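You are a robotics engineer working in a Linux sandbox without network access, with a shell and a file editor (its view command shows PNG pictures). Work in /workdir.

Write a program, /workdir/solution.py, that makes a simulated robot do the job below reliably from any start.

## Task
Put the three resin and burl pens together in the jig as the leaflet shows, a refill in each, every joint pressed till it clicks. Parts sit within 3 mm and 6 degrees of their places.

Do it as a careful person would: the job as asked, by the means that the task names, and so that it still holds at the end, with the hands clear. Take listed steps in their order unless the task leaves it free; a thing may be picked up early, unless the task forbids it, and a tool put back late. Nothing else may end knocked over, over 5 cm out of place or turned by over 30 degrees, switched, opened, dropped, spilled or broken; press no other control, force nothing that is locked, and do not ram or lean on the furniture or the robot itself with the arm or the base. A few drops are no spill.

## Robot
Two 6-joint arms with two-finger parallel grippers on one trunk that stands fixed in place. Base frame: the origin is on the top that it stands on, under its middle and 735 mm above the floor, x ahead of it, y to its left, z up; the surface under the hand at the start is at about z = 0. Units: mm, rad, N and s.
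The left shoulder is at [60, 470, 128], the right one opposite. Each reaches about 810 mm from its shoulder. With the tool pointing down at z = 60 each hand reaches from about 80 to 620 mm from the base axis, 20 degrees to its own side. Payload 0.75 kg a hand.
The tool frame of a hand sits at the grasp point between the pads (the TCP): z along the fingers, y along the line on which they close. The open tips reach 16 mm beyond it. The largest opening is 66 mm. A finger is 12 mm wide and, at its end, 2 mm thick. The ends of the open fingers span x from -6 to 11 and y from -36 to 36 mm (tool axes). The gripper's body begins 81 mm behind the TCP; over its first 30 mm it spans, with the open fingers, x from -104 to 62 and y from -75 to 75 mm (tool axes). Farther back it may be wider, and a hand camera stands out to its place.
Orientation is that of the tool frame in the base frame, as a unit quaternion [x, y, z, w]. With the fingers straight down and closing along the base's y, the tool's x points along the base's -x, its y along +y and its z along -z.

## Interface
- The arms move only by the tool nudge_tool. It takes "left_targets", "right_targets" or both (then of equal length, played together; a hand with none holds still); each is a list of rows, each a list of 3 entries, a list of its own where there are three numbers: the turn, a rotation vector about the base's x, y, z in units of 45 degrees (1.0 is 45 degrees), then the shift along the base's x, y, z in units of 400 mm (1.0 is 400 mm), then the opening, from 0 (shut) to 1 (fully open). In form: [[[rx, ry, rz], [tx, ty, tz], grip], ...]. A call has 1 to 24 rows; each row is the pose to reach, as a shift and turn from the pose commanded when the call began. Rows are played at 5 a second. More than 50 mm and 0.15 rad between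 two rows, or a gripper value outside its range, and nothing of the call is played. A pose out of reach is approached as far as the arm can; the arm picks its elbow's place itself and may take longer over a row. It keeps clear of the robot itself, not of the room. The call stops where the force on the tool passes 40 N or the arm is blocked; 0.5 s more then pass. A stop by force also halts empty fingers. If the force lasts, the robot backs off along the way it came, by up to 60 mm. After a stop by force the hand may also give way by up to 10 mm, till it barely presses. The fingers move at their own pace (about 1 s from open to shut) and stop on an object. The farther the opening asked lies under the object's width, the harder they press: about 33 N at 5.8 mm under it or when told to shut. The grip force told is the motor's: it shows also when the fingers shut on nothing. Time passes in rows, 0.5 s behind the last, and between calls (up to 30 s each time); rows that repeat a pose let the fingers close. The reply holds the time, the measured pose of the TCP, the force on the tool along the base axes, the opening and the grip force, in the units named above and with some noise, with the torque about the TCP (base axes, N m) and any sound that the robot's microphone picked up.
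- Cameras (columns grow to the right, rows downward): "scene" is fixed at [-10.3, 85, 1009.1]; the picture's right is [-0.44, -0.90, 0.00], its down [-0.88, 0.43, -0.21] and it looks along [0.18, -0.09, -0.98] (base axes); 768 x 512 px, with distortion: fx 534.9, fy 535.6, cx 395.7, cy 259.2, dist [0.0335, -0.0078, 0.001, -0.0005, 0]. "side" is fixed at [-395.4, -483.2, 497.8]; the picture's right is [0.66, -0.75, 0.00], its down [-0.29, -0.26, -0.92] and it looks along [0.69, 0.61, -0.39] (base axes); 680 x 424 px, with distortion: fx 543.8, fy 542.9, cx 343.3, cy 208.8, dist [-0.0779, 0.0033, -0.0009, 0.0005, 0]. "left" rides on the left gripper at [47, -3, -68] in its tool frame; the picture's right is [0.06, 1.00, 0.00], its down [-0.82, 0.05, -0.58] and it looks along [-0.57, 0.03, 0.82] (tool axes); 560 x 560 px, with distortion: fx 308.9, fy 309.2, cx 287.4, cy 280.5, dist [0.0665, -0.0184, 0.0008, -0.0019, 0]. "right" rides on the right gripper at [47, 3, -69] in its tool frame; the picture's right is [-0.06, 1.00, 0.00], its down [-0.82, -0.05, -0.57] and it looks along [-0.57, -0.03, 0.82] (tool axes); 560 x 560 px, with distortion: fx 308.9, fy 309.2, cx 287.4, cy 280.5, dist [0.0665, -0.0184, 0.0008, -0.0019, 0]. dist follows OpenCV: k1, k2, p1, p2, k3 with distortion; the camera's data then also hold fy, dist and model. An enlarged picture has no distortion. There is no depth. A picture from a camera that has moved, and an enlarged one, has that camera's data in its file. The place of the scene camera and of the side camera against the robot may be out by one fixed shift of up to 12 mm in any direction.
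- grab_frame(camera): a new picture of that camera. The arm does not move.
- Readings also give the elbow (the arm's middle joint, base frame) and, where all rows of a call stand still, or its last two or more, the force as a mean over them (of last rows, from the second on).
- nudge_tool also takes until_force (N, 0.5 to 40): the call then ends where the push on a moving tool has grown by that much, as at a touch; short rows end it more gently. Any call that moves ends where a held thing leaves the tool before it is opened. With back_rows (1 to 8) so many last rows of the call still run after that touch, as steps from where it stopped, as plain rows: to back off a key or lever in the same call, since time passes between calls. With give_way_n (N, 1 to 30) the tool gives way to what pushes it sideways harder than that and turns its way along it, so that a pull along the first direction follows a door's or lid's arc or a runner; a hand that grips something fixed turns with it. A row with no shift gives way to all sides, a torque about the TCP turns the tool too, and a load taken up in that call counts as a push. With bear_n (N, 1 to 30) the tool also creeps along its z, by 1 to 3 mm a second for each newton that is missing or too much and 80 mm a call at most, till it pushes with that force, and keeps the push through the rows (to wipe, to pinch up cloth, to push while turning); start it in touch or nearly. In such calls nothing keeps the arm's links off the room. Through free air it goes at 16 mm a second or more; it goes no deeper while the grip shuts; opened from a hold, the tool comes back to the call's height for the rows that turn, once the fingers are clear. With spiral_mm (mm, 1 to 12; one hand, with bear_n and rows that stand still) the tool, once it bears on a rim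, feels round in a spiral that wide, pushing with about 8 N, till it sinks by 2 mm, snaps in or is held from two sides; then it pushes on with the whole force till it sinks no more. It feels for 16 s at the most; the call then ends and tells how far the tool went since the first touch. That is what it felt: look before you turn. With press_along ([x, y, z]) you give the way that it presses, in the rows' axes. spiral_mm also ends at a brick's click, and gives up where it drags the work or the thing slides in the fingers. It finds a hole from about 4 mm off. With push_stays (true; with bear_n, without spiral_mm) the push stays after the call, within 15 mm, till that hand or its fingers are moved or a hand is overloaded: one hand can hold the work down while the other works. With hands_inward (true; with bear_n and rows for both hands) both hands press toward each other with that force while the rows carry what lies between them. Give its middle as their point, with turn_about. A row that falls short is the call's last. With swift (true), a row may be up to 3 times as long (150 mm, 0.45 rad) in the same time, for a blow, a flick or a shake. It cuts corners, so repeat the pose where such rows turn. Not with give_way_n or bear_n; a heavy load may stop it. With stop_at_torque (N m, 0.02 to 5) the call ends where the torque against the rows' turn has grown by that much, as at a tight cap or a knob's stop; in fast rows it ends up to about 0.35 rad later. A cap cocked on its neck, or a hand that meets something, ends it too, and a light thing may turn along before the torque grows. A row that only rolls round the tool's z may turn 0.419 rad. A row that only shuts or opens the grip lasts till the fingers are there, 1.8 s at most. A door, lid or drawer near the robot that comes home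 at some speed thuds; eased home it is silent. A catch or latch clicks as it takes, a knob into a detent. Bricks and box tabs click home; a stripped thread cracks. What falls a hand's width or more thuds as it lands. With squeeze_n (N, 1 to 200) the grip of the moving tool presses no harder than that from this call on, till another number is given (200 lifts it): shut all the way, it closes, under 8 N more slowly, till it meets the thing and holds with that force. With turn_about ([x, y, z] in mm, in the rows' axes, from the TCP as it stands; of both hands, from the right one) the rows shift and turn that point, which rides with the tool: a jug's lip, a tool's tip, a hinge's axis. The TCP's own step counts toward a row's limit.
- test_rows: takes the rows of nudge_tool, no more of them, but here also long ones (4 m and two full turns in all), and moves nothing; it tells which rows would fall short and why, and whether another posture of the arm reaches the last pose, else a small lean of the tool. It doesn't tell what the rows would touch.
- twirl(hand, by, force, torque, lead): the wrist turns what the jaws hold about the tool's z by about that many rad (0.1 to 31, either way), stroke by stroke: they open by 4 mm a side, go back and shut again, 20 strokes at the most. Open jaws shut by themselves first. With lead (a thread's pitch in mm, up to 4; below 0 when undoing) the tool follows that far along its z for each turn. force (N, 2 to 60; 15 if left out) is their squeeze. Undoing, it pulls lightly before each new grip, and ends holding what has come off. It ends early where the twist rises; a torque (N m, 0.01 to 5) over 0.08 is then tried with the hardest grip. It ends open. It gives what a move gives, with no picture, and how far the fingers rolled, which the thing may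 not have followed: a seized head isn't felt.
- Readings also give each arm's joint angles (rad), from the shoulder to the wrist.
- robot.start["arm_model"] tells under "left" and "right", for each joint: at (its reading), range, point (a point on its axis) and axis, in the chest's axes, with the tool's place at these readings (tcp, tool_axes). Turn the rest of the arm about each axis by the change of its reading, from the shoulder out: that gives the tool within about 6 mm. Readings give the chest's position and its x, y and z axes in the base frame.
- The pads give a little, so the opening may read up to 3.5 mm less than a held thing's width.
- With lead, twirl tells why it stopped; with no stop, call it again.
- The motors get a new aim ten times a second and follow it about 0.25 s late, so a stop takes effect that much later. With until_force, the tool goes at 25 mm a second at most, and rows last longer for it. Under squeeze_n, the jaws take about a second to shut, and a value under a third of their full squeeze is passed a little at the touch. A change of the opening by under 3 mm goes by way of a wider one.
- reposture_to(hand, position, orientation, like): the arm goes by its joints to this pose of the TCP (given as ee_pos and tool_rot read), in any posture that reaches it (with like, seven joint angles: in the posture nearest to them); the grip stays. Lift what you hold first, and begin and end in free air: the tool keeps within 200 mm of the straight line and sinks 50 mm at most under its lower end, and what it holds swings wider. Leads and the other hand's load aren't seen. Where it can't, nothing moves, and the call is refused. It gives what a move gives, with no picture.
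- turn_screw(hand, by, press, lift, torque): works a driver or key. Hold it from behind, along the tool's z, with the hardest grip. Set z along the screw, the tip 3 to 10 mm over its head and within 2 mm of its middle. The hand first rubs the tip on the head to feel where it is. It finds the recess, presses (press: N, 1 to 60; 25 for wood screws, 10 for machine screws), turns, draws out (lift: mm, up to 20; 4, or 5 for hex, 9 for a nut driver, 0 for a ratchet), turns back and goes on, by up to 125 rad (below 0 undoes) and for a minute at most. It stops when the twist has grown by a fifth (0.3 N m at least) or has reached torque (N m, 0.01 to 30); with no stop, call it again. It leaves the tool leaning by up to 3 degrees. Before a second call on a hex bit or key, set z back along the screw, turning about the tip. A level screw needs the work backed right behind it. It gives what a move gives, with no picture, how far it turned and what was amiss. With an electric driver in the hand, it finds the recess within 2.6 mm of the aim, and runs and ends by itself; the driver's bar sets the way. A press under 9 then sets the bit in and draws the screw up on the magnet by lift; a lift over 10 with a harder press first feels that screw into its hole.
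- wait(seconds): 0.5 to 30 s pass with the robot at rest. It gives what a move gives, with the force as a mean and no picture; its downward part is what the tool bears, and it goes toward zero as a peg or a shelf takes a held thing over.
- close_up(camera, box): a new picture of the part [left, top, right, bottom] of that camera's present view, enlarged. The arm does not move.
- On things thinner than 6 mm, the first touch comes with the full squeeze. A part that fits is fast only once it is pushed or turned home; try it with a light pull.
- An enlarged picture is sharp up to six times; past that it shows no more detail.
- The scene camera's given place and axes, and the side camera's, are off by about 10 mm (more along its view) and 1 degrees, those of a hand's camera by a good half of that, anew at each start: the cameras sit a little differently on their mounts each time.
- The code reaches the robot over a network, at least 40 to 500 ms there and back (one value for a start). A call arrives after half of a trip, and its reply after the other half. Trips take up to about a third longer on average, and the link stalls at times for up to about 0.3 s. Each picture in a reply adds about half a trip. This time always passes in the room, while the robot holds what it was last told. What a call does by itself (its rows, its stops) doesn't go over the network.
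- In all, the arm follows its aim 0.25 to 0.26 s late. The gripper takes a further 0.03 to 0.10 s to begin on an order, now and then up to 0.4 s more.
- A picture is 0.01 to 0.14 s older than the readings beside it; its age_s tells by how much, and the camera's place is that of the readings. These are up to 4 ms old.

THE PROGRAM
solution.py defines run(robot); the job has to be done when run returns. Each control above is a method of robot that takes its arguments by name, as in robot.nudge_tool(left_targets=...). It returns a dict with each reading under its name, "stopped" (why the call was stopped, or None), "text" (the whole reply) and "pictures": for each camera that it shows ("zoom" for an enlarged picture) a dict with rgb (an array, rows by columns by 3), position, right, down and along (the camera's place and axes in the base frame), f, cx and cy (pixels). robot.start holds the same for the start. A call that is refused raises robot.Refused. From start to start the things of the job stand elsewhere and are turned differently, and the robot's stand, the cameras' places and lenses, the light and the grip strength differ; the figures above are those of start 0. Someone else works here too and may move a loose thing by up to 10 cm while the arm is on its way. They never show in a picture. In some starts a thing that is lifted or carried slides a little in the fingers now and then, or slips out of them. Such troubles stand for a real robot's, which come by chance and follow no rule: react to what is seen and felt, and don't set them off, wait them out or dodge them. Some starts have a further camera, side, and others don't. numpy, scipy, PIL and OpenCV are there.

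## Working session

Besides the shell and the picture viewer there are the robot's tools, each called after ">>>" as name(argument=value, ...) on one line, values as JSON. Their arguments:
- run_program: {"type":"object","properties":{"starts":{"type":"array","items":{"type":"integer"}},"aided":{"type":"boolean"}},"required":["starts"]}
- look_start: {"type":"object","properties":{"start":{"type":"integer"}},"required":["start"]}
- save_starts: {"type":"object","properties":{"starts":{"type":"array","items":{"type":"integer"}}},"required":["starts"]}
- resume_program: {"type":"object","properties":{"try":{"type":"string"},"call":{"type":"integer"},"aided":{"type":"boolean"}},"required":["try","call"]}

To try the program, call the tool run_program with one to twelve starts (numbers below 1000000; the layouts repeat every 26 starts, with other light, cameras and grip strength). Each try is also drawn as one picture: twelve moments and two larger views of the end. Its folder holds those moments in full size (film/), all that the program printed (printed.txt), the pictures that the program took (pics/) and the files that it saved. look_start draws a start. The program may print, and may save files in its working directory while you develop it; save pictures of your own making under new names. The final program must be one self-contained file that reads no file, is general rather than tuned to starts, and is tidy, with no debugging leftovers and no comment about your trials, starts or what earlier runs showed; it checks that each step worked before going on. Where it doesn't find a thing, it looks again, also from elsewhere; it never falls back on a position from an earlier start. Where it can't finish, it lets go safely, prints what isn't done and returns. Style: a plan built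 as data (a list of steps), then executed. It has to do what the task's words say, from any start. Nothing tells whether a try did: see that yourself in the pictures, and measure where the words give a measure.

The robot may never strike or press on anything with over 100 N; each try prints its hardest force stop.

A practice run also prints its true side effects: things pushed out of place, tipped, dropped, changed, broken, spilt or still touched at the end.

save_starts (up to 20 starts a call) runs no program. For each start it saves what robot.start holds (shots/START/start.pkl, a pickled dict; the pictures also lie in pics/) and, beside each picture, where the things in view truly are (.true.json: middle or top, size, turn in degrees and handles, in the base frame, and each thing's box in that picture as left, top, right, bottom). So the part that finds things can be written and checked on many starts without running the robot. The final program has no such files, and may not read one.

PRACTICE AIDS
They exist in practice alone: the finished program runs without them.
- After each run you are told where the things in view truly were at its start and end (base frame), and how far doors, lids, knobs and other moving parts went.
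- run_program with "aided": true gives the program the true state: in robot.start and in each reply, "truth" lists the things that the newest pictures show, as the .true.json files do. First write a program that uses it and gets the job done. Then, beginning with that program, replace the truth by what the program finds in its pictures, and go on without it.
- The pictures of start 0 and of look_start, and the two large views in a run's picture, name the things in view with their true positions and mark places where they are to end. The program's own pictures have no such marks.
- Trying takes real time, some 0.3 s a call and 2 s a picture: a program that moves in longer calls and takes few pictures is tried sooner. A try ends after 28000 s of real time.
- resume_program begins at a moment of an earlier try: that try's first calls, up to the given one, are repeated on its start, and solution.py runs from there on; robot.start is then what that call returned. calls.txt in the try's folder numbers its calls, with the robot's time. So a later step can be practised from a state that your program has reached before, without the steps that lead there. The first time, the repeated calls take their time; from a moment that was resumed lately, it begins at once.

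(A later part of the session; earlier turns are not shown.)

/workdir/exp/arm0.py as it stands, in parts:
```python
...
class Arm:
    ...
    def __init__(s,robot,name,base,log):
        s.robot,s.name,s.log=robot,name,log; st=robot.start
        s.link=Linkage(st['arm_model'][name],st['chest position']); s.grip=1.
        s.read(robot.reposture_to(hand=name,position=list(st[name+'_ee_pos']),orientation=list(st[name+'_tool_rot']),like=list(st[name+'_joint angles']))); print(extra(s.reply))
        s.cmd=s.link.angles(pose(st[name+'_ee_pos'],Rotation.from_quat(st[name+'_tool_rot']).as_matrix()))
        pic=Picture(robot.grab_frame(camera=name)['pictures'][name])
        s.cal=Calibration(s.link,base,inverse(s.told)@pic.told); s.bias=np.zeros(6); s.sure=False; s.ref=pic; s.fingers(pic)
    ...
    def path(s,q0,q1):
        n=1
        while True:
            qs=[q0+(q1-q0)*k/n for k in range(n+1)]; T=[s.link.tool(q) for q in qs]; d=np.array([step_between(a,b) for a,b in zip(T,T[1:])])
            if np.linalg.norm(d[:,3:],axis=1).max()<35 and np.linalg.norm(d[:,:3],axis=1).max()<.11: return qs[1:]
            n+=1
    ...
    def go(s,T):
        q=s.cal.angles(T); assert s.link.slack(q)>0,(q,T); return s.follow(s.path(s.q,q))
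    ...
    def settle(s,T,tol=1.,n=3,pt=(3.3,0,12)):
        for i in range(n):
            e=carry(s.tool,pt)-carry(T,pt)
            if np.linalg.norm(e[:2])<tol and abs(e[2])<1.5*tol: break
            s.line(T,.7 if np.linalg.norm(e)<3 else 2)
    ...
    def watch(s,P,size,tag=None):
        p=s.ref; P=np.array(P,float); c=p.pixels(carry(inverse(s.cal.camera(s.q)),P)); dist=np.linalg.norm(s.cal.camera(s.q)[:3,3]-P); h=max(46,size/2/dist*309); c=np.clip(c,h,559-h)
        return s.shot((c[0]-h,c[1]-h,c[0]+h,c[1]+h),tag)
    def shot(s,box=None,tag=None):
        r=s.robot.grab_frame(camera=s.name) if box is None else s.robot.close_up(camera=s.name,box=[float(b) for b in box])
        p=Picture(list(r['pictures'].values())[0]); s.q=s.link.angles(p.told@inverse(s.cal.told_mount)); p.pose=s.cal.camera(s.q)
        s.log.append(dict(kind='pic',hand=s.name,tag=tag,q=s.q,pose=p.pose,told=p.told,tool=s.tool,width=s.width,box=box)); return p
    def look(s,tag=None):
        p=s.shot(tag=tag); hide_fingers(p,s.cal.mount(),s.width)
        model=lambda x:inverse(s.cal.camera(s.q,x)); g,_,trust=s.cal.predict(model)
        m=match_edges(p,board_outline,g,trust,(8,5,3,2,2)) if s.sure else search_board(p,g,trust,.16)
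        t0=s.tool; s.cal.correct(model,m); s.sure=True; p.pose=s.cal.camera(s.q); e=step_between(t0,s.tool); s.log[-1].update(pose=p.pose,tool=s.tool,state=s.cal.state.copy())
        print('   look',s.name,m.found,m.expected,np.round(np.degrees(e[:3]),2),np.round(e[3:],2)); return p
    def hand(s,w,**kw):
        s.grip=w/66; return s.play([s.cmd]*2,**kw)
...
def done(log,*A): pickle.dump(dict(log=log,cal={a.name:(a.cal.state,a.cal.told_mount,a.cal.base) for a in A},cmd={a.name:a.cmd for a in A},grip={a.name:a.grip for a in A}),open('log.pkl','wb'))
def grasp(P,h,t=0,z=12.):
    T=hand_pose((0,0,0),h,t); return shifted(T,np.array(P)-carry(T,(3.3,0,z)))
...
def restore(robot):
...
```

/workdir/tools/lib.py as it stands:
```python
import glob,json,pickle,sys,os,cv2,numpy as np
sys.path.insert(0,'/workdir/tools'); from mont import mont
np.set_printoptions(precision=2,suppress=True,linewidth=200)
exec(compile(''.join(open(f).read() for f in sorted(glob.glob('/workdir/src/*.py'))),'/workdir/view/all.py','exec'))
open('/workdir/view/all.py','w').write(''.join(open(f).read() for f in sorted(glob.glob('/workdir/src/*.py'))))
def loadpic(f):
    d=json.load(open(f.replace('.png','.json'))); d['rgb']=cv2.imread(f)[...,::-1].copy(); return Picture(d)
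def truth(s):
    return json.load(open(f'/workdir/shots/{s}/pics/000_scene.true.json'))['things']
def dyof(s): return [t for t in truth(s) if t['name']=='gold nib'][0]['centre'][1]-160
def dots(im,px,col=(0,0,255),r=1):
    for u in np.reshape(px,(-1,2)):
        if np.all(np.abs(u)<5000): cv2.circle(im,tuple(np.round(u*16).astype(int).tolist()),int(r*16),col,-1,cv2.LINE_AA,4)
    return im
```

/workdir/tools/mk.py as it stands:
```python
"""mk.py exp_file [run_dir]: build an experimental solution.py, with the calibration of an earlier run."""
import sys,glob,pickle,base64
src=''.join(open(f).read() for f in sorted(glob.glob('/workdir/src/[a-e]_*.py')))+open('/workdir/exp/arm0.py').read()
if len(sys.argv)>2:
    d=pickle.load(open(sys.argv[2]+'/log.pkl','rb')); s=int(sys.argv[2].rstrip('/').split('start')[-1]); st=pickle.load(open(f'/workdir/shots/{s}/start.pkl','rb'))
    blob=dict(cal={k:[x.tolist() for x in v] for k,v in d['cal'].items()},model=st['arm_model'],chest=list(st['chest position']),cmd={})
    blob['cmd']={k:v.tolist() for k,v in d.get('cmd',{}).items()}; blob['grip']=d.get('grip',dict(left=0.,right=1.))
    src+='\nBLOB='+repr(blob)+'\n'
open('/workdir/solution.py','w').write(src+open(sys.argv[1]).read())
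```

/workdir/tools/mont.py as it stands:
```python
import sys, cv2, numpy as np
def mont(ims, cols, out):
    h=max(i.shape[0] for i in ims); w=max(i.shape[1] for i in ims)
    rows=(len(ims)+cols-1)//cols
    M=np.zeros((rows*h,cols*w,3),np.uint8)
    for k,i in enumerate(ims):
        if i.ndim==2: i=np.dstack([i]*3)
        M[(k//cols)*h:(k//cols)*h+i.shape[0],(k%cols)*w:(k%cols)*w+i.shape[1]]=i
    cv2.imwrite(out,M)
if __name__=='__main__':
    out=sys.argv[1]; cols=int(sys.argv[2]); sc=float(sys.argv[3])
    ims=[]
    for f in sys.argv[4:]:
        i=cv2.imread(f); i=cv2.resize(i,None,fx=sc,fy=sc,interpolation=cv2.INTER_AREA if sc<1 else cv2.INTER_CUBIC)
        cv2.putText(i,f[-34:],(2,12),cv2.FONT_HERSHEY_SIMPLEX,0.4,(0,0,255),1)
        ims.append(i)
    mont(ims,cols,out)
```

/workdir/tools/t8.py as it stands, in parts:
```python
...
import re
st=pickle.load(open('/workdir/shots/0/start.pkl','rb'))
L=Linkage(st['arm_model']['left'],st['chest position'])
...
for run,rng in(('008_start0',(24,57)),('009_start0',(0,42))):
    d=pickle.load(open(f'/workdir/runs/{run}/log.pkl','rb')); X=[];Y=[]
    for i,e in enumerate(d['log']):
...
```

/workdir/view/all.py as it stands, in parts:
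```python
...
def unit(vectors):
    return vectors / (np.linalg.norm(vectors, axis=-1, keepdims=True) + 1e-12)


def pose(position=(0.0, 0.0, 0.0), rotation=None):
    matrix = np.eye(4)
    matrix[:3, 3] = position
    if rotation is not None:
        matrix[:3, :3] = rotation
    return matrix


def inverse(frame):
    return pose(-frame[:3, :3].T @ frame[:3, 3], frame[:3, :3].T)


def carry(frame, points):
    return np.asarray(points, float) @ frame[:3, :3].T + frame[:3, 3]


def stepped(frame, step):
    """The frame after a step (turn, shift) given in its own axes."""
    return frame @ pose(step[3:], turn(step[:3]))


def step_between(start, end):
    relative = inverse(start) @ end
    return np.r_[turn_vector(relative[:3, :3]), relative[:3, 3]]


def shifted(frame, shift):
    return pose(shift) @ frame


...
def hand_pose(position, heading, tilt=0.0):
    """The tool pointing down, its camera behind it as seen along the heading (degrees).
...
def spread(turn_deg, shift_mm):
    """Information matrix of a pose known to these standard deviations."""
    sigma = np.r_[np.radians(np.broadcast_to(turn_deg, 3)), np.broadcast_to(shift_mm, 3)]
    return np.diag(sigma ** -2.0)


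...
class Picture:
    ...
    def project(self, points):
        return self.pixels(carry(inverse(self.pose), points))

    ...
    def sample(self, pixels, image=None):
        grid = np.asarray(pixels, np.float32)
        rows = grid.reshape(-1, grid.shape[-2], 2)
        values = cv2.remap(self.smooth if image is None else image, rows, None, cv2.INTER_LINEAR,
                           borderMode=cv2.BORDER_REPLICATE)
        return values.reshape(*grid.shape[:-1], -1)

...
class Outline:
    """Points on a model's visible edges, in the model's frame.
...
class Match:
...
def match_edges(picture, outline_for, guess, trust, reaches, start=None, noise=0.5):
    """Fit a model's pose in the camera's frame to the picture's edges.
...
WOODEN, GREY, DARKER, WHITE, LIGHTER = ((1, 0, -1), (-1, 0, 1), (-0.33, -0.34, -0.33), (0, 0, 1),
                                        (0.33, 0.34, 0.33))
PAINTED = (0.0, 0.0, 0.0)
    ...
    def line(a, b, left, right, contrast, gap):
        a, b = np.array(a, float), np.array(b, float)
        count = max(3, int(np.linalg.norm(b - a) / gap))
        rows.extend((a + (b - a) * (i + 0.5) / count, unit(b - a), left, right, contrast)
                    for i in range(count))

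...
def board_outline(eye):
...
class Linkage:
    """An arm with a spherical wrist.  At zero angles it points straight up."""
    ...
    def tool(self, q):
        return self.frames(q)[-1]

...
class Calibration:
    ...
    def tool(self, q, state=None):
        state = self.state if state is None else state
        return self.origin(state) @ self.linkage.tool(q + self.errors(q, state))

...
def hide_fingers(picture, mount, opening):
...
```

>>> resume_program(try="010_start0", call=91)

```text
start 0: the program ran to its end; ended at 237 s after 64 calls; force stops 0; side effects: pn refill teal is still touched; picture: runs/011_start0/film.png
truly, at the start (base frame, mm): gold nib middle [217.0, 185.0, 41.0], turned -90.0 degrees; ink refill middle [363.0, -136.0, 71.0], turned -90.0 degrees; silver nib middle [217.0, 237.0, 41.0], turned -90.0 degrees; ink refill middle [364.0, -188.0, 71.0], turned -90.0 degrees; black nib middle [217.0, 289.0, 41.0], turned -90.0 degrees; ink refill middle [364.0, -239.0, 71.0], turned -90.0 degrees; long teal barrel middle [118.0, 171.0, 29.0], turned -33.0 degrees; gold band middle [363.0, 289.0, 38.0], turned -90.0 degrees; short teal barrel middle [410.0, -177.0, 39.0], turned 100.0 degrees; gold clip cap middle [215.0, -187.0, 46.0], turned -90.0 degrees; long red barrel middle [422.0, 290.0, 47.0], turned 25.0 degrees; silver band middle [363.0, 185.0, 38.0], turned -90.0 degrees; short red barrel middle [279.0, -313.0, 21.0], turned 137.0 degrees; silver clip cap middle [215.0, -239.0, 46.0], turned -90.0 degrees; long purple barrel middle [167.0, 58.0, 29.0], turned -35.0 degrees; black band middle [363.0, 237.0, 38.0], turned -90.0 degrees
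truly, at the end (base frame, mm): gold nib middle [271.0, 86.0, 49.0], turned -82.0 degrees; ink refill middle [270.0, 93.0, 201.0], turned -97.0 degrees; silver nib middle [217.0, 237.0, 41.0], turned -90.0 degrees; ink refill middle [364.0, -189.0, 71.0], turned -90.0 degrees; black nib middle [217.0, 289.0, 41.0], turned -90.0 degrees; ink refill middle [363.0, -241.0, 71.0], turned -90.0 degrees; long teal barrel middle [276.0, 87.0, 91.0], turned -23.0 degrees; gold band middle [282.0, 87.0, 128.0], turned -96.0 degrees; short teal barrel middle [409.0, -177.0, 39.0], turned 100.0 degrees; gold clip cap middle [214.0, -187.0, 46.0], turned -90.0 degrees; long red barrel middle [422.0, 290.0, 47.0], turned 25.0 degrees; silver band middle [363.0, 185.0, 38.0], turned -90.0 degrees; short red barrel middle [279.0, -313.0, 21.0], turned 137.0 degrees; silver clip cap middle [214.0, -239.0, 46.0], turned -90.0 degrees; long purple barrel middle [167.0, 58.0, 29.0], turned -35.0 degrees; black band middle [363.0, 237.0, 38.0], turned -90.0 degrees
rr [-1.2  0.8 -2.2 -1.2 -1.4  1.1] [-0.3 -1.1  0.3]
   mv 3 d [ 1. -1.  2.  1.  1. -1.] err [-0.7  1.4 -1.9 -1.1  2.1  1.7] [-0.4 -0.3 -0.1]
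   ! ['the left tool went since the first touch: [9.2, 1.5, -24.4]', 'heard: snap', 'stopped in row 2 (left hand): it sank and bears again, or is held from two sides; the commanded pose is now the measured one']
   pressed [ -8.2  59.2 111.6] [ 0.5 -0.6  3.4] 14.0
   mv 23 d [ -9. -26.  40. -21. -15.  -1.] err [ 9.2  1.8 -6.3  7.5 -4.9 -1.8] [6.2 0.2 1. ]
   mv 4 d [-9. -2.  6. -8.  5.  2.] err [ 8.9  0.3 -4.5  6.6 -2.5  0.2] [5.5 0.9 1.2]
   mv 3 d [-9. -0.  5. -7.  3. -0.] err [ 7.  -0.8 -2.8  8.5 -4.1 -0.3] [5.  0.8 1.1]
   mv 3 d [-7.  1.  3. -9.  4.  0.] err [ 6.7  0.1 -3.9  6.7 -2.9 -0.1] [4.6 0.5 1.1]
   mv 10 d [  -6.  -30. -121.    2.  155.   -1.] err [-3.7  8.8 -2.9  1.5  1.1 -1.2] [-0.8 -1.2 -3. ]
   mv 7 d [ 311. -534.  450.   -1.   78.  307.] err [  2.1   1.4 -15.4  -7.6   4.7   4.2] [ 1.  -2.5  4.2]
   mv 20 d [ 286. -124.  459. -835. -563. 2250.] err [  9.5  14.3 -25.1  -1.8  42.8  -6.1] [-0.4 -0.9  4.3]
   look left 373 534 [-0.1 -0.1  0. ] [-0.6  1.  -1.2]
   mv 8 d [  165.  -114.  -322. -1101.   317.  1398.] err [ 0.9 14.9 10.1 -4.6  2.7  3.9] [ -0.7  -1.9 -11. ]
   mv 3 d [-216. -219.  207.  135.   20. -272.] err [-0.   9.6  6.1  1.1  5.2 -0.4] [-1.4 -1.1 -6.4]
   look right 460 531 [ 0.  -0.1  0. ] [-0.7  0.5 -0.8]
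   mv 3 d [-121.  185. -162.   77.   -9. -156.] err [ 0.1 14.5  9.  -3.7  4.2 -1.7] [ -1.5  -1.9 -10.1]
   mv 7 d [   0.   32.  109.   52. -160.  -70.] err [-0.7 14.7  2.9 -4.3  7.5 -1.9] [-1.4 -1.9 -8.1]
   look right 187 255 [-0.1  0.1  0. ] [ 0.5 -0.3  0.5]
   mv 9 d [ 19.  59.  -4.  24. -82. -17.] err [ 3.7 15.6  3.  -6.   2.3  2.5] [-2.2 -0.7 -8.4]
   mv 5 d [ -4. -16.  -3.   6.  -2.  -3.] err [  2.   13.7   2.9 -10.7   1.9   9.8] [-1.2 -1.6 -7.8]
   mv 4 d [ -2. -14.  -3.  11.  -2. -10.] err [ 1.2 12.9  3.6 -9.   0.7  4.8] [-1.  -1.7 -7.5]
   mv 4 d [ -1. -13.  -4.   9.  -1.  -5.] err [ 0.8 12.5  4.4 -9.5  0.1  7.5] [-0.9 -2.  -7.6]
width 4.3 32.8 [-1.2 -2.7 -8.1]
   mv 12 d [ -0. -57. -90. -51. 138.  71.] err [ 0.3 16.6  6.3 -9.5  4.1  9.9] [ -1.2  -2.5 -10.4]
   mv 11 d [  -1.  -67. -268.  -50.  295.   96.] err [  0.5  11.2  12.9 -12.1   5.1   5. ] [ -0.4  -3.  -10.9]
   mv 8 d [ 479.  520. -785. -242.  150.  527.] err [ 4.2 13.1  9.7 -3.3  5.3 -3.5] [ -1.9  -0.  -12.1]
   look right 282 348 [ 0.   0.1 -0. ] [ 0.4 -0.5  1.8]
   look left 407 534 [-0.1 -0.   0. ] [ 0.1 -0.1 -0.1]
```

```bash
cd /workdir && head -32 runs/011_start0/printed.txt; ls runs/011_start0/pics | grep zoom.png | tr '\n' ' '; python3 tools/mont.py view/m.png 4 0.8 $(ls runs/011_start0/pics/*zoom.png | tail -11)
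```

```text
[] 121.7 120.4
[ 0.5  4.9 -0.1 -8.4 -0.5  4.4]
   mv 11 d [-1.  6. -9. -7. 27. -0.] err [ 1.7  3.3 -5.8  1.3 -1.   2.8] [ 1.8 -1.1  0.2]
   mv 3 d [-2. -3.  6. -1.  1. -3.] err [ 1.5  3.2 -5.6  1.3 -1.   2.6] [ 1.7 -1.1  0.2]
   mv 3 d [-2. -3.  6. -1.  1. -3.] err [ 1.6  2.4 -4.5  1.3 -1.4  2.6] [ 1.6 -0.9  0.2]
   mv 3 d [-2. -2.  4. -1.  1. -3.] err [ 1.5  2.  -3.8  1.4 -1.6  2.5] [ 1.5 -0.8  0.2]
   mv 10 d [  -1.  -37. -116.   -1.  156.   -2.] err [ 1.8  8.2 -3.  -3.2 -2.3  3. ] [ 0.8 -1.2 -2.7]
   mv 8 d [ 525. -261.  468.    3. -209.  524.] err [  2.3  -4.   -0.2 -12.9   5.5  10.1] [-1.8 -0.9  1.5]
   mv 9 d [  -3.   72.   96.   13. -169.  -10.] err [  0.4  -4.3   2.1 -17.7   9.4   9. ] [-3.8 -1.4  1. ]
   look left 113 120 [ 0.1 -0.  -0.2] [-0.2 -0.3 -0.8]
   mv 11 d [  -2.   60.   41.   20. -106.   -9.] err [  0.3  -5.    0.4 -17.8   5.8   8.4] [-2.4 -2.1  1.7]
   mv 3 d [-0.  5. -0. 18. -6. -8.] err [  0.9  -5.7   1.4 -22.1   3.4  15.4] [-2.4 -2.6  1.7]
   mv 3 d [ -1.   6.  -1.  22.  -3. -15.] err [  0.8  -4.6   1.3 -22.5   6.8  15.5] [-3.2 -2.3  1.3]
   mv 3 d [ -1.   5.  -1.  23.  -7. -16.] err [  1.6  -3.4   1.8 -22.5   5.3  16.3] [-3.  -2.1  0.8]
width 15.6 33.1 [-2.2 -0.9  1. ]
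   mv 21 d [   0. -155. -238.    3.  393.   -7.] err [  1.6   4.6  -9.4 -14.8  11.2   8.5] [-1.  -2.3  1.3]
   mv 7 d [-532.  285. -367.   29.   72. -546.] err [-3.4  5.8 -0.2 -4.  -2.4  1.9] [-1.7 -1.7 -2.5]
   look left 341 400 [-0.1  0.1  0.2] [0.1 0.5 1.1]
   mv 6 d [  4.   0.  38.   4. -45.  -6.] err [-1.3  2.6 -4.8  1.6  0.2  2.6] [ 0.3 -1.2  0.3]
   mv 3 d [ 1. -3.  5. -2. -0. -3.] err [-1.2  0.8 -2.2 -1.2 -1.4  1.1] [-0.3 -1.1  0.3]
   mv 3 d [ 1. -1.  2.  1.  1. -1.] err [-0.7  1.4 -1.9 -1.1  2.1  1.7] [-0.4 -0.3 -0.1]
   ! ['the left tool went since the first touch: [9.2, 1.5, -24.4]', 'heard: snap', 'stopped in row 2 (left hand): it sank and bears again, or is held from two sides; the commanded pose is now the measured one']
   pressed [ -8.2  59.2 111.6] [ 0.5 -0.6  3.4] 14.0
   mv 23 d [ -9. -26.  40. -21. -15.  -1.] err [ 9.2  1.8 -6.3  7.5 -4.9 -1.8] [6.2 0.2 1. ]
   mv 4 d [-9. -2.  6. -8.  5.  2.] err [ 8.9  0.3 -4.5  6.6 -2.5  0.2] [5.5 0.9 1.2]
   mv 3 d [-9. -0.  5. -7.  3. -0.] err [ 7.  -0.8 -2.8  8.5 -4.1 -0.3] [5.  0.8 1.1]
   mv 3 d [-7.  1.  3. -9.  4.  0.] err [ 6.7  0.1 -3.9  6.7 -2.9 -0.1] [4.6 0.5 1.1]
   mv 10 d [  -6.  -30. -121.    2.  155.   -1.] err [-3.7  8.8 -2.9  1.5  1.1 -1.2] [-0.8 -1.2 -3. ]
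   mv 7 d [ 311. -534.  450.   -1.   78.  307.] err [  2.1   1.4 -15.4  -7.6   4.7   4.2] [ 1.  -2.5  4.2]
   mv 20 d [ 286. -124.  459. -835. -563. 2250.] err [  9.5  14.3 -25.1  -1.8  42.8  -6.1] [-0.4 -0.9  4.3]
   look left 373 534 [-0.1 -0.1  0. ] [-0.6  1.  -1.2]
   mv 8 d [  165.  -114.  -322. -1101.   317.  1398.] err [ 0.9 14.9 10.1 -4.6  2.7  3.9] [ -0.7  -1.9 -11. ]
127_zoom.png 128_zoom.png 139_zoom.png 145_zoom.png 146_zoom.png 152_zoom.png 161_zoom.png 162_zoom.png 179_zoom.png 186_zoom.png 188_zoom.png 
```

View /workdir/view/m.png

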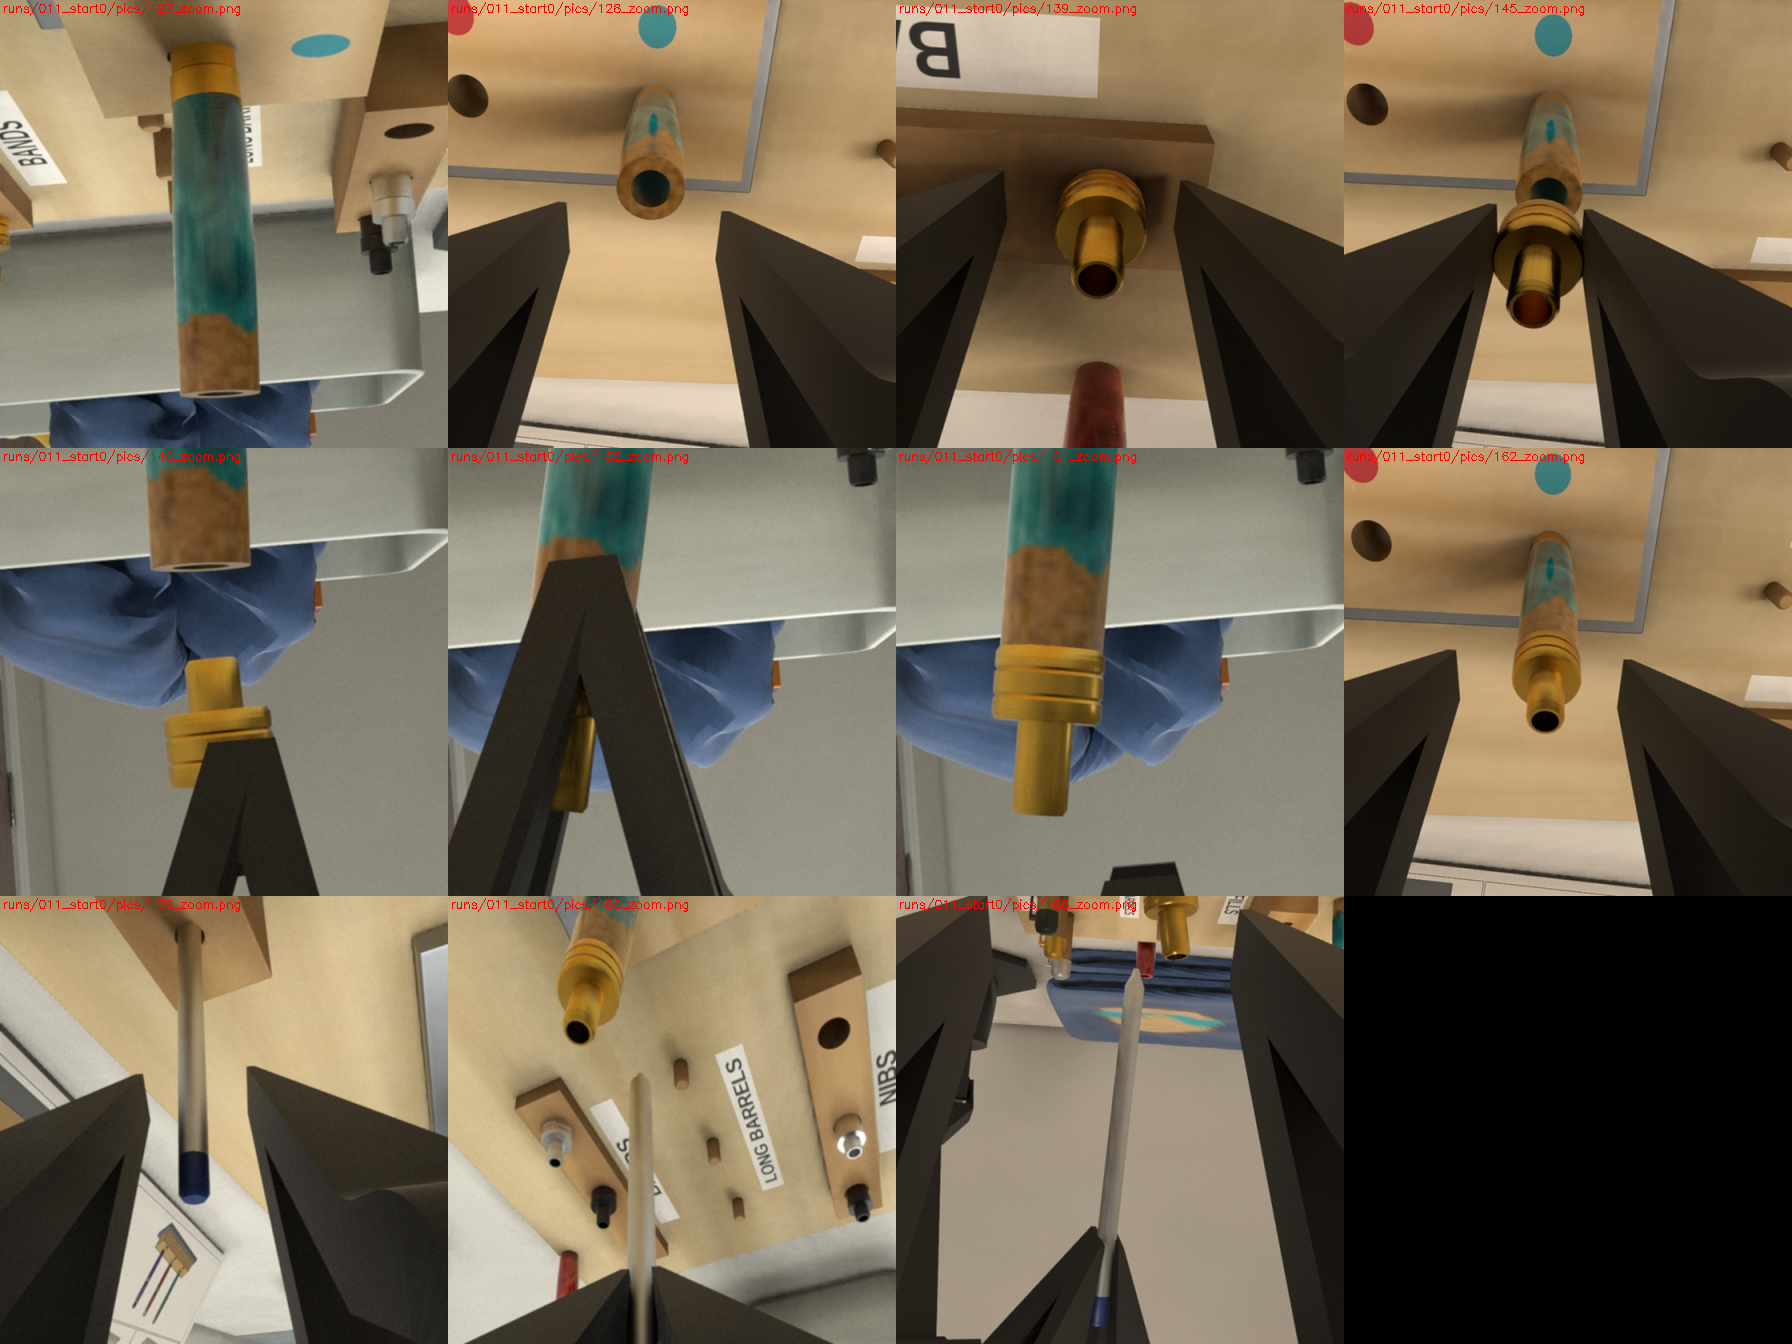

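```bash
cd /workdir && cat >> tools/lib.py <<'EOF'
def runpics(run):
    """{number: (Picture with true pose, log entry)} for the pictures of an experiment."""
    d=pickle.load(open(f'/workdir/runs/{run}/log.pkl','rb')); ents=[e for e in d['log'] if e['kind']=='pic']; out={}
    files=sorted(glob.glob(f'/workdir/runs/{run}/pics/*.png'))[::-1]
    for e in ents[::-1]:
        m=d['cal'][e['hand']][1]; link=LINK[e['hand']]; told=link.tool(e['q'])@m
        while files:
            f=files.pop(0); p=loadpic(f)
            if np.linalg.norm(p.told[:3,3]-told[:3,3])<.05 and ('zoom' in f)==(e['box'] is not None):
                p.pose=e['pose']; out[int(os.path.basename(f)[:3])]=(p,e); break
    return out
_st=pickle.load(open('/workdir/shots/0/start.pkl','rb')); LINK={h:Linkage(_st['arm_model'][h],_st['chest position']) for h in('left','right')}
def flat(p,P,axis=(0,0,1),z=(-5,60),w=14,s=12):
    a=unit(np.array(axis,float)); P=np.array(P,float); u=unit(np.cross(a,p.pose[:3,3]-P))
    zz,xx=np.meshgrid(np.arange(z[1],z[0],-1/s),np.arange(-w,w,1/s),indexing='ij')
    im=p.sample(p.project(P+zz[...,None]*a+xx[...,None]*u),p.rgb)[...,::-1].copy(); o=im.copy()
    for x in range(-w,w+1,2): cv2.line(o,(int((x+w)*s),0),(int((x+w)*s),im.shape[0]),(255,255,255) if x%10 else (0,0,255),1)
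    for k in range(int(z[0]),int(z[1])+1):
        if k%2==0: cv2.line(o,(0,int((z[1]-k)*s)),(im.shape[1],int((z[1]-k)*s)),(255,255,255) if k%10 else (0,0,255),1)
    im=cv2.addWeighted(im,.75,o,.25,0)
    for k in range(int(z[0]),int(z[1])+1):
        if k%10==0: cv2.putText(im,str(k),(0,int((z[1]-k)*s)),0,.45,(0,0,255),1)
    return im
def side_by_side(ims,f='/workdir/view/m.png'):
    h=max(i.shape[0] for i in ims); cv2.imwrite(f,np.hstack([np.pad(i,((0,h-i.shape[0]),(0,4),(0,0))) for i in ims]))
EOF
cd tools && python3 - <<'EOF'
from lib import *
A=runpics('008_start0'); B=runpics('011_start0'); print(sorted(A),sorted(B))
t=A[36][1]['tool']; t2=B[145][1]['tool']
ims=[flat(A[38][0],carry(t,(3.3,0,42)),-t[:3,2],(-5,45)),flat(A[80][0],(-19,62,28),z=(15,50)),flat(B[127][0],(-19,62,62),z=(-12,65)),flat(B[146][0],carry(t2,(5.5,0,28)),-t2[:3,2],(-5,40)),flat(B[161][0],(-10.5,62,112),(.14,0,1),(-10,40))]
side_by_side(ims)
EOF
```

```text
[8, 11, 15, 18, 23, 29, 35, 36, 37, 38, 74, 75, 80, 85, 90, 96, 97, 98] [127, 128, 133, 139, 144, 145, 146, 152, 161, 162, 166, 169, 174, 179, 185, 186, 187, 188]
```

View /workdir/view/m.png

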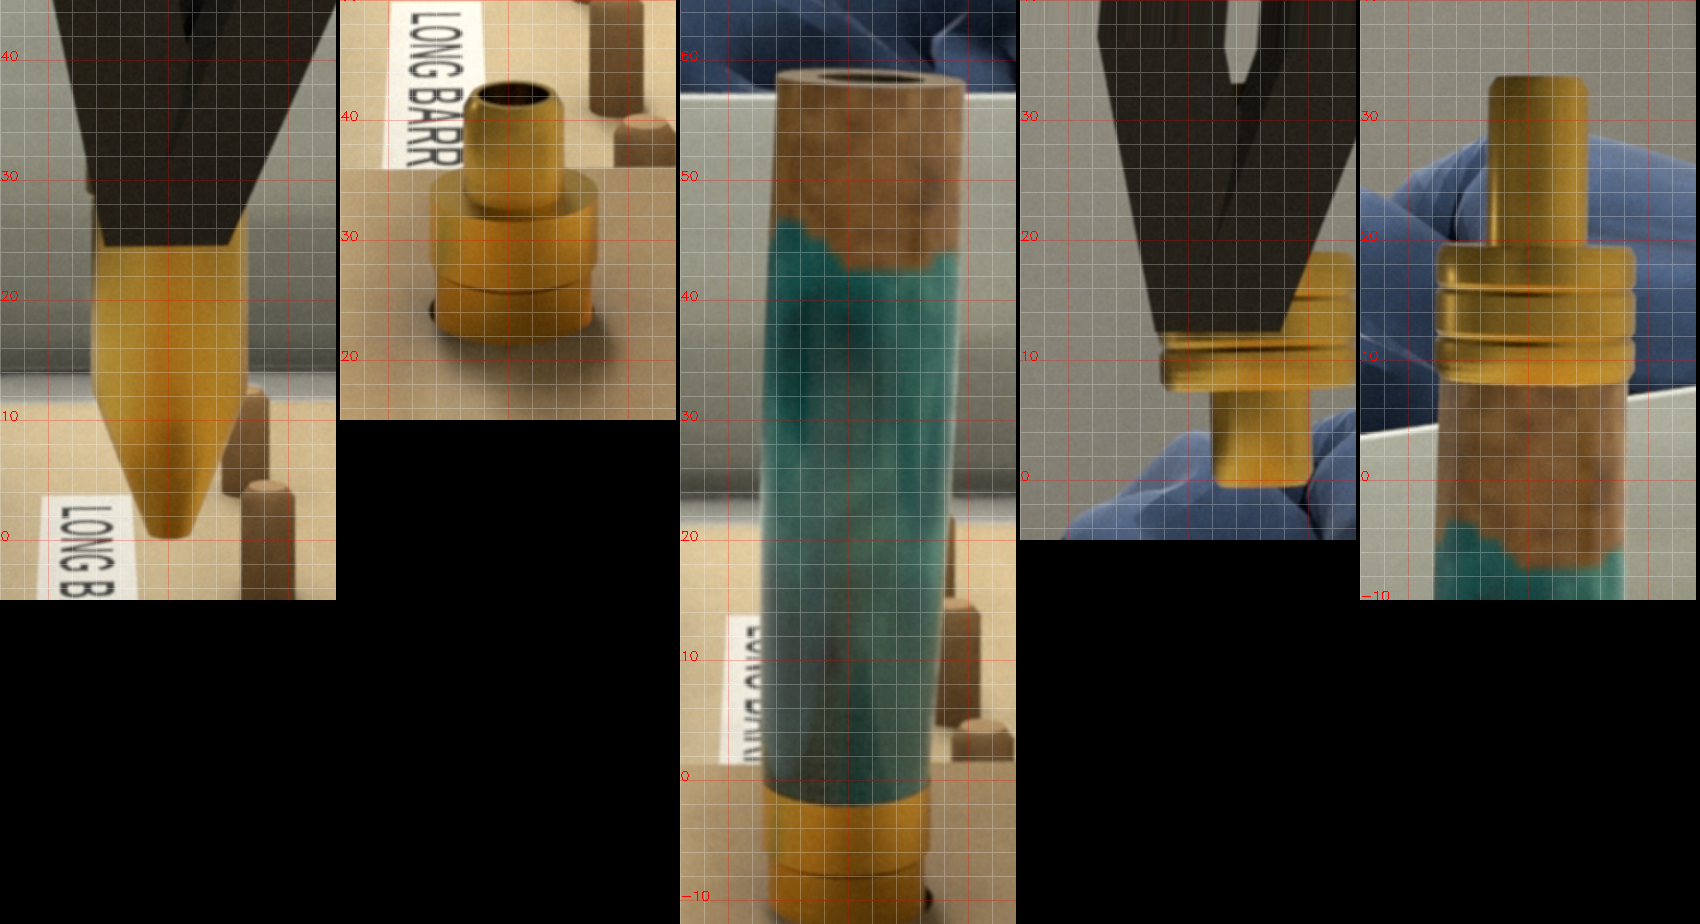

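```bash
cd /workdir && tail -1 runs/011_start0/calls.txt && cat > exp/e9.py <<'EOF'
def run(robot):
    np.set_printoptions(suppress=True,linewidth=250,precision=1)
    log,L,R=restore(robot); R.bias=np.array([0,-13,-9,4,-4,0])*1e-3
    try:
        R.go(grasp((-19,-60,255),70,30))
        L.go(hand_pose((-19,130,110),-90,45)); L.look(); L.watch((-19,62,70),60,'base'); L.watch((-19,62,100),110,'pen')
        L.go(hand_pose((-19,200,190),-90,45)); L.go(hand_pose((-19,200,230),0,0)); R.go(grasp((-19,-120,255),70,30))
        L.hand(30); L.go(grasp((-10,62,180),0)); L.look(); G=grasp((-8,62,126),0); L.line(G,3); L.settle(G); L.hand(0)
        for x in(-15,-22,-29,-36,-45):
            L.line(grasp((x,62,126),0),1); print(x,carry(L.tool,(3.3,0,12)),L.force,L.width)
        L.shot((150,90,430,370),'pushed'); L.line(grasp((-19,62,126),0),1); print(carry(L.tool,(3.3,0,12)),L.force,L.width); L.hand(30); L.line(shifted(L.tool,(0,0,50)),5); L.shot((150,90,430,370),'left'); L.robot.wait(seconds=10); L.shot((150,90,430,370),'later')
    finally: done(log,L,R)
EOF
python3 tools/mk.py exp/e9.py runs/011_start0
```

```text
155 236.8 s close_up
```

>>> resume_program(try="011_start0", call=155)

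```text
start 0: the program ran to its end; ended at 306 s after 31 calls; force stops 0; side effects: pn refill teal is still touched; picture: runs/012_start0/film.png
truly, at the start (base frame, mm): gold nib middle [217.0, 185.0, 41.0], turned -90.0 degrees; ink refill middle [363.0, -136.0, 71.0], turned -90.0 degrees; silver nib middle [217.0, 237.0, 41.0], turned -90.0 degrees; ink refill middle [364.0, -188.0, 71.0], turned -90.0 degrees; black nib middle [217.0, 289.0, 41.0], turned -90.0 degrees; ink refill middle [364.0, -239.0, 71.0], turned -90.0 degrees; long teal barrel middle [118.0, 171.0, 29.0], turned -33.0 degrees; gold band middle [363.0, 289.0, 38.0], turned -90.0 degrees; short teal barrel middle [410.0, -177.0, 39.0], turned 100.0 degrees; gold clip cap middle [215.0, -187.0, 46.0], turned -90.0 degrees; long red barrel middle [422.0, 290.0, 47.0], turned 25.0 degrees; silver band middle [363.0, 185.0, 38.0], turned -90.0 degrees; short red barrel middle [279.0, -313.0, 21.0], turned 137.0 degrees; silver clip cap middle [215.0, -239.0, 46.0], turned -90.0 degrees; long purple barrel middle [167.0, 58.0, 29.0], turned -35.0 degrees; black band middle [363.0, 237.0, 38.0], turned -90.0 degrees
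truly, at the end (base frame, mm): gold nib middle [268.0, 87.0, 49.0], turned -99.0 degrees; ink refill middle [272.0, -90.0, 228.0], turned -97.0 degrees; silver nib middle [217.0, 237.0, 41.0], turned -90.0 degrees; ink refill middle [364.0, -189.0, 71.0], turned -90.0 degrees; black nib middle [217.0, 289.0, 41.0], turned -90.0 degrees; ink refill middle [363.0, -241.0, 71.0], turned -90.0 degrees; long teal barrel middle [265.0, 87.0, 91.0], turned -40.0 degrees; gold band middle [261.0, 87.0, 129.0], turned -114.0 degrees; short teal barrel middle [409.0, -177.0, 39.0], turned 100.0 degrees; gold clip cap middle [214.0, -187.0, 46.0], turned -90.0 degrees; long red barrel middle [422.0, 290.0, 47.0], turned 25.0 degrees; silver band middle [363.0, 185.0, 38.0], turned -90.0 degrees; short red barrel middle [279.0, -313.0, 21.0], turned 137.0 degrees; silver clip cap middle [214.0, -239.0, 46.0], turned -90.0 degrees; long purple barrel middle [167.0, 58.0, 29.0], turned -35.0 degrees; black band middle [363.0, 237.0, 38.0], turned -90.0 degrees
   mv 4 d [-115. -469.  622.   65. -180. -123.] err [ 2.3  4.1 -0.8  0.2 -1.3  0.1] [-0.6  1.3 -1.5]
   mv 4 d [-245.  266.   63. -242. -392.  197.] err [ 12.    6.  -16.2  17.8  48.3 -19.8] [-2.6  0.1  2.4]
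   look left 232 385 [-0.1  0.1 -0.1] [ 0.7  0.6 -0.3]
   mv 4 d [ 220. -286.  -19.  227.  299. -171.] err [  9.2  16.6 -23.4  -2.7  48.3  -4.4] [-2.  -0.8  3. ]
   mv 20 d [ -407.   227.  -543.   846.   514. -2361.] err [  1.9   4.6 -10.2  -2.4   4.2   1.4] [ 1.2 -1.3  1.6]
   mv 2 d [ -85. -181.  208.   47.  -23.  -96.] err [-3.6  1.3 -0.7  2.  -2.7 -7.7] [1.5 0.1 0.1]
   mv 5 d [-178.  412. -396.    2.  -15. -178.] err [-6.4  4.2 -0.5  1.9 -2.7  0.4] [-1.7 -1.9 -1.7]
   look left 371 404 [-0.1  0.1  0.2] [ 1.2 -0.4  1. ]
   mv 18 d [  13.   20.  142.   -1. -165.    3.] err [-0.2  3.7 -1.  -0.1 -3.9 -0.7] [ 0.5 -1.  -1.4]
   mv 3 d [ 0. -4.  1.  0.  4.  1.] err [ 0.4  3.9  4.8 -0.8 -7.2 -0.1] [ 0.1 -0.2 -3.1]
   mv 3 d [-0. -4. -5.  1.  7.  0.] err [-0.1  4.4 -1.   0.9 -2.8 -0.8] [ 0.5 -0.7 -1.7]
   mv 3 d [ 0. -4.  1. -1.  3.  1.] err [ 0.   4.  -0.8  0.9 -2.7 -0.7] [ 0.5 -0.6 -1.6]
   mv 7 d [-14. -15.  17.   3.  -5. -14.] err [ 1.6  7.3 -7.   2.1 -2.   2.5] [ 2.1 -1.5 -1.2]
-15 [-12.9  60.5 124.8] [ 3.6 -6.   3.5] 15.6
   mv 10 d [-16. -18.  24.  -2.  -3. -17.] err [ 5.2  5.  -4.8  2.5 -1.4 -0.2] [ 3.2 -0.1 -0.8]
-22 [-18.8  61.9 125.2] [ 2.8 -4.7  1.7] 15.2
   mv 11 d [-19. -16.  21.  -3.  -4. -14.] err [ 3.3  7.6 -7.3  4.   0.9 -2.5] [ 2.8 -0.6 -1.2]
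-29 [-26.2  61.4 124.8] [ 3.3 -5.2  2.7] 14.8
   mv 10 d [-18. -18.  22.  -4.  -6. -12.] err [ 9.8  4.2 -1.   5.3 -8.7  1.2] [ 5.7  0.5 -1.5]
-36 [-30.3  62.5 124.5] [ 1.6 -0.7  0.7] 14.8
   mv 15 d [-29. -17.  20.  -5.   3. -20.] err [10.9  2.9  2.2 10.7 -9.5 -5.3] [ 6.8  1.6 -1.9]
-45 [-38.2  63.6 124.1] [ 2.3 -0.3  0.7] 14.8
   mv 20 d [ 43.  35. -58. -10.  27.  56.] err [-10.7   1.3   1.8  -1.7   4.9  -5. ] [-5.2 -1.  -1.1]
[-24.2  61.  124.9] [-3.3  3.7  0.3] 14.8
   mv 10 d [   0.  -23. -135.    0.  157.   -0.] err [ 0.9 10.  -5.3  1.2  3.1  2.8] [ 1.  -0.6 -2.8]
```

```bash
cd /workdir && python3 tools/mont.py view/m.png 5 0.65 $(ls runs/012_start0/pics/*zoom.png | tail -5)
```

```text
(no output)
```

View /workdir/view/m.png

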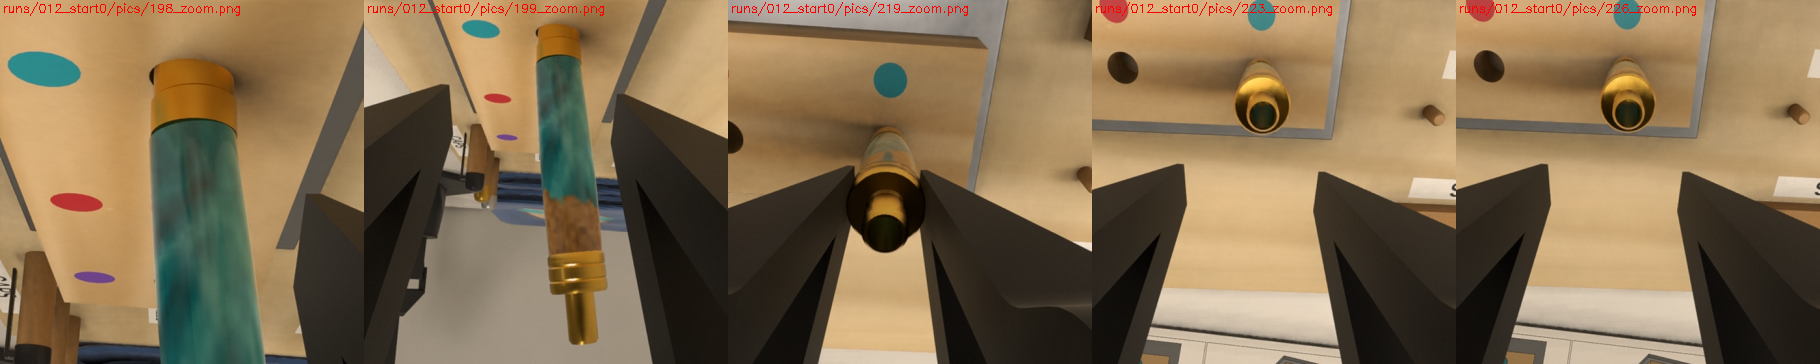

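```bash
cd /workdir && cat > src/f_shapes.py <<'EOF'


class Shape:
    """A turned part: (height, radius) from its lower end to its upper, and the bores of its ends."""

    def __init__(self, profile, bores=(0.0, 0.0)):
        self.profile, self.bores = np.array(profile, float), bores
        self.length, self.radius = self.profile[-1, 0], self.profile[:, 1].max()

    def radius_at(self, heights):
        return np.interp(heights, *self.profile.T, left=0, right=0)

    def covers(self, points, eye):
        """Which points the part hides from the eye; both are given in the part's frame."""
        steps = np.r_[0.5, 1, 2, 3:40:1.5, 40:160:4]
        path = points[:, None] + unit(eye - points)[:, None] * steps[:, None]
        return (np.hypot(path[..., 0], path[..., 1]) < self.radius_at(path[..., 2]) - 0.25).any(1)

    def outline(self, eye, gap=1.5):
        ring = np.vstack([(0, 0), self.profile, (self.length, 0)])
        run = np.diff(ring, axis=0)
        normals = unit(np.column_stack([run[:, 0], -run[:, 1]]))
        far, bearing = math.hypot(eye[0], eye[1]) + 1e-6, math.atan2(eye[1], eye[0])
        pieces = []

        def add(angles, z, r, along, keep, contrast=PAINTED):
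            c, s, zero = np.cos(angles), np.sin(angles), np.zeros_like(angles)
            tangents = np.column_stack([along[0] * c - along[1] * s, along[0] * s + along[1] * c,
                                        along[2] + zero])
            points = np.column_stack([r * c, r * s, z + zero])
            pieces.append((points[keep], tangents[keep], np.tile(contrast, (keep.sum(), 1))))

        for (z, r), (dz, dr) in zip(ring, run):
            cosine = (r + dr / dz * (eye[2] - z)) / far if dz > 1.2 else 2.0
            if abs(cosine) < 0.98:
                shares = np.arange(0.5, max(1, round(dz / gap))) / max(1, round(dz / gap))
                for side in (1, -1):
                    add(np.full(len(shares), bearing + side * math.acos(cosine)), z + dz * shares,
                        r + dr * shares, side * unit(np.array([dr, 0, dz])), shares > 0)
        for (z, r), below, above in zip(self.profile, normals, normals[1:]):
            if below[0] * above[1] - below[1] * above[0] > 0.3:
                angles = np.linspace(0, 2 * math.pi, round(6 * r / gap) + 6, endpoint=False)
                facing = [n[0] * (far * np.cos(angles - bearing) - r) + n[1] * (eye[2] - z) > 0
                          for n in (below, above)]
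                add(angles, z, r, (0, 1, 0), facing[0] | facing[1])
        for z, bore, side in ((0.0, self.bores[0], -1), (self.length, self.bores[1], 1)):
            if bore and side * (eye[2] - z) > 0.15 * far:
                angles = np.linspace(0, 2 * math.pi, 24, endpoint=False)
                add(angles, z, bore, (0, side, 0), angles >= 0, DARKER)
        points, tangents, contrast = (np.vstack(column) for column in zip(*pieces))
        shown = ~self.covers(points, eye)
        return Outline(points[shown], tangents[shown], contrast[shown])


NIB = Shape([(0, 1.9), (12, 6.0), (16, 6.45), (28, 6.5), (28.01, 7.0), (34, 7.0), (34.01, 4.15),
             (41.2, 4.15), (42, 3.6)], (0, 3.0))
LONG = Shape([(0, 6.95), (10, 7.4), (20, 7.75), (38, 8.1), (58, 7.85)], (4.35, 4.35))
BAND = Shape([(0, 3.6), (0.7, 4.15), (8, 4.15), (8.01, 8.25), (19, 8.25), (19.01, 4.15),
              (32.3, 4.15), (33, 3.6)], (3.0, 3.0))
EOF
cat >> tools/lib.py <<'EOF'
def stack(*items):
    prof=[]
    for i,(sh,z0) in enumerate(items):
        lo=0 if i==0 else max(0,cut-z0); nxt=items[i+1] if i+1<len(items) else None
        zs=np.unique(np.r_[sh.profile[:,0]+z0]); prof.append((sh,z0)); cut=0
    zs=np.unique(np.concatenate([np.r_[sh.profile[:,0]+z0,z0-.01,z0+sh.length+.01] for sh,z0 in items])); zs=zs[(zs>=0)&(zs<=max(z0+sh.length for sh,z0 in items))]
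    return Shape(np.c_[zs,np.max([sh.radius_at(zs-z0) for sh,z0 in items],0)],(0,items[-1][0].bores[1]))
def draw(p,shape,T,im=None,col=(0,0,255)):
    im=p.rgb[...,::-1].copy() if im is None else im
    o=shape.outline(inverse(inverse(p.pose)@T)[:3,3]); return dots(im,p.project(carry(T,o.points)),col)
EOF
cd tools && python3 - <<'EOF'
from lib import *
B=runpics('011_start0'); C=runpics('012_start0'); print(sorted(C))
P1=stack((NIB,0),(LONG,34)); P2=stack((NIB,0),(LONG,34),(BAND,84)); print(P2.profile)
ims=[]
def fit(p,sh,lean0):
    def ol(e):
        o=sh.outline(e); k=o.points[:,2]>25; return Outline(o.points[k],o.tangents[k],o.contrast[k])
    g=inverse(p.pose)@pose((-19,62,28)); best=None
    for a in np.arange(-.15,.16,.03):
      for b in(-.06,0,.06):
        m=match_edges(p,ol,g,spread((6,6,1),(3,3,.3)),(14,8,4,3,2),stepped(g,np.array([b,a,0,-a*15,b*15,0])))
        if best is None or m.found>best.found: best=m
    T=p.pose@best.pose; print(best.found,best.expected,'at jig top',carry(T,(0,0,24)),'lean',np.degrees(T[:2,2]),'top',carry(T,(0,0,sh.length))); ims.append(draw(p,sh,T))
fit(B[127][0],P1,0); fit(B[128][0],P1,0); fit(B[162][0],P2,0); fit(C[198][0],P2,0); fit(C[199][0],P2,0); fit(C[226][0],P2,0)
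cv2.imwrite('../view/m.png',np.vstack([np.hstack(ims[:3]),np.hstack(ims[3:])]))
# jig against board
def part(jig):
    def f(e):
        o=board_outline(e); k=(np.abs(o.points[:,1])<110)&(np.abs(o.points[:,0]+25)<50); k=k==jig; return Outline(o.points[k],o.tangents[k],o.contrast[k])
    return f
for R in(B,C):
  for n,(p,e) in sorted(R.items()):
    if e['box'] is None:
        hide_fingers(p,inverse(e['tool'])@e['pose'],e['width']); g=inverse(p.pose)
        m=match_edges(p,part(False),g,spread(.3,2),(5,3,2,2)); j=match_edges(p,part(True),m.pose,spread((.01,.01,2),(5,5,.01)),(8,5,3,2,2)); d=step_between(m.pose,j.pose); print(n,m.found,m.expected,j.found,j.expected,np.degrees(d[2]).round(2),d[3:5])
EOF
```

```text
[197, 198, 199, 206, 219, 223, 226]
[[  0.     1.9 ]
 [ 12.     6.  ]
 [ 16.     6.45]
 [ 28.     6.5 ]
 [ 28.01   7.  ]
 [ 33.99   7.  ]
 [ 34.     7.  ]
 [ 34.01   6.95]
 [ 41.2    7.27]
 [ 42.     7.31]
 [ 42.01   7.31]
 [ 44.     7.4 ]
 [ 54.     7.75]
 [ 72.     8.1 ]
 [ 83.99   7.95]
 [ 84.     7.95]
 [ 84.7    7.94]
 [ 92.     7.85]
 [ 92.01   8.25]
 [103.     8.25]
 [103.01   4.15]
 [116.3    4.15]
 [117.     3.6 ]]
100 162 at jig top [-19.41  61.88  52.24] lean [1.85 1.3 ] top [-17.21  63.42 120.18]
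131 177 at jig top [-19.49  62.12  51.85] lean [ 2.18 -0.09] top [-16.9   62.01 119.81]
172 262 at jig top [-19.58  62.41  51.83] lean [ 9.29 -0.17] top [ -4.49  62.12 143.6 ]
64 95 at jig top [-19.26  59.57  51.9 ] lean [8.56 2.63] top [ -5.36  63.83 143.76]
115 214 at jig top [-19.32  63.02  53.01] lean [ 8.93 -1.78] top [ -4.84  60.13 144.83]
141 239 at jig top [-20.69  62.79  51.99] lean [-5.93  0.32] top [-30.32  63.3  144.48]
133 112 120 0 0 0.0 [0. 0.]
144 158 186 188 213 -0.03 [ 0.44 -0.47]
166 196 238 169 295 0.2 [ 0.13 -0.18]
169 245 286 210 243 0.04 [-0.   -0.37]
174 75 99 110 153 0.04 [-0.11 -0.33]
185 277 327 6 20 0.08 [ 0.57 -0.23]
187 201 237 196 295 0.21 [ 0.41 -0.27]
197 79 104 152 284 -0.15 [-0.19  0.4 ]
206 178 185 204 221 -0.04 [ 0.35 -0.48]
```

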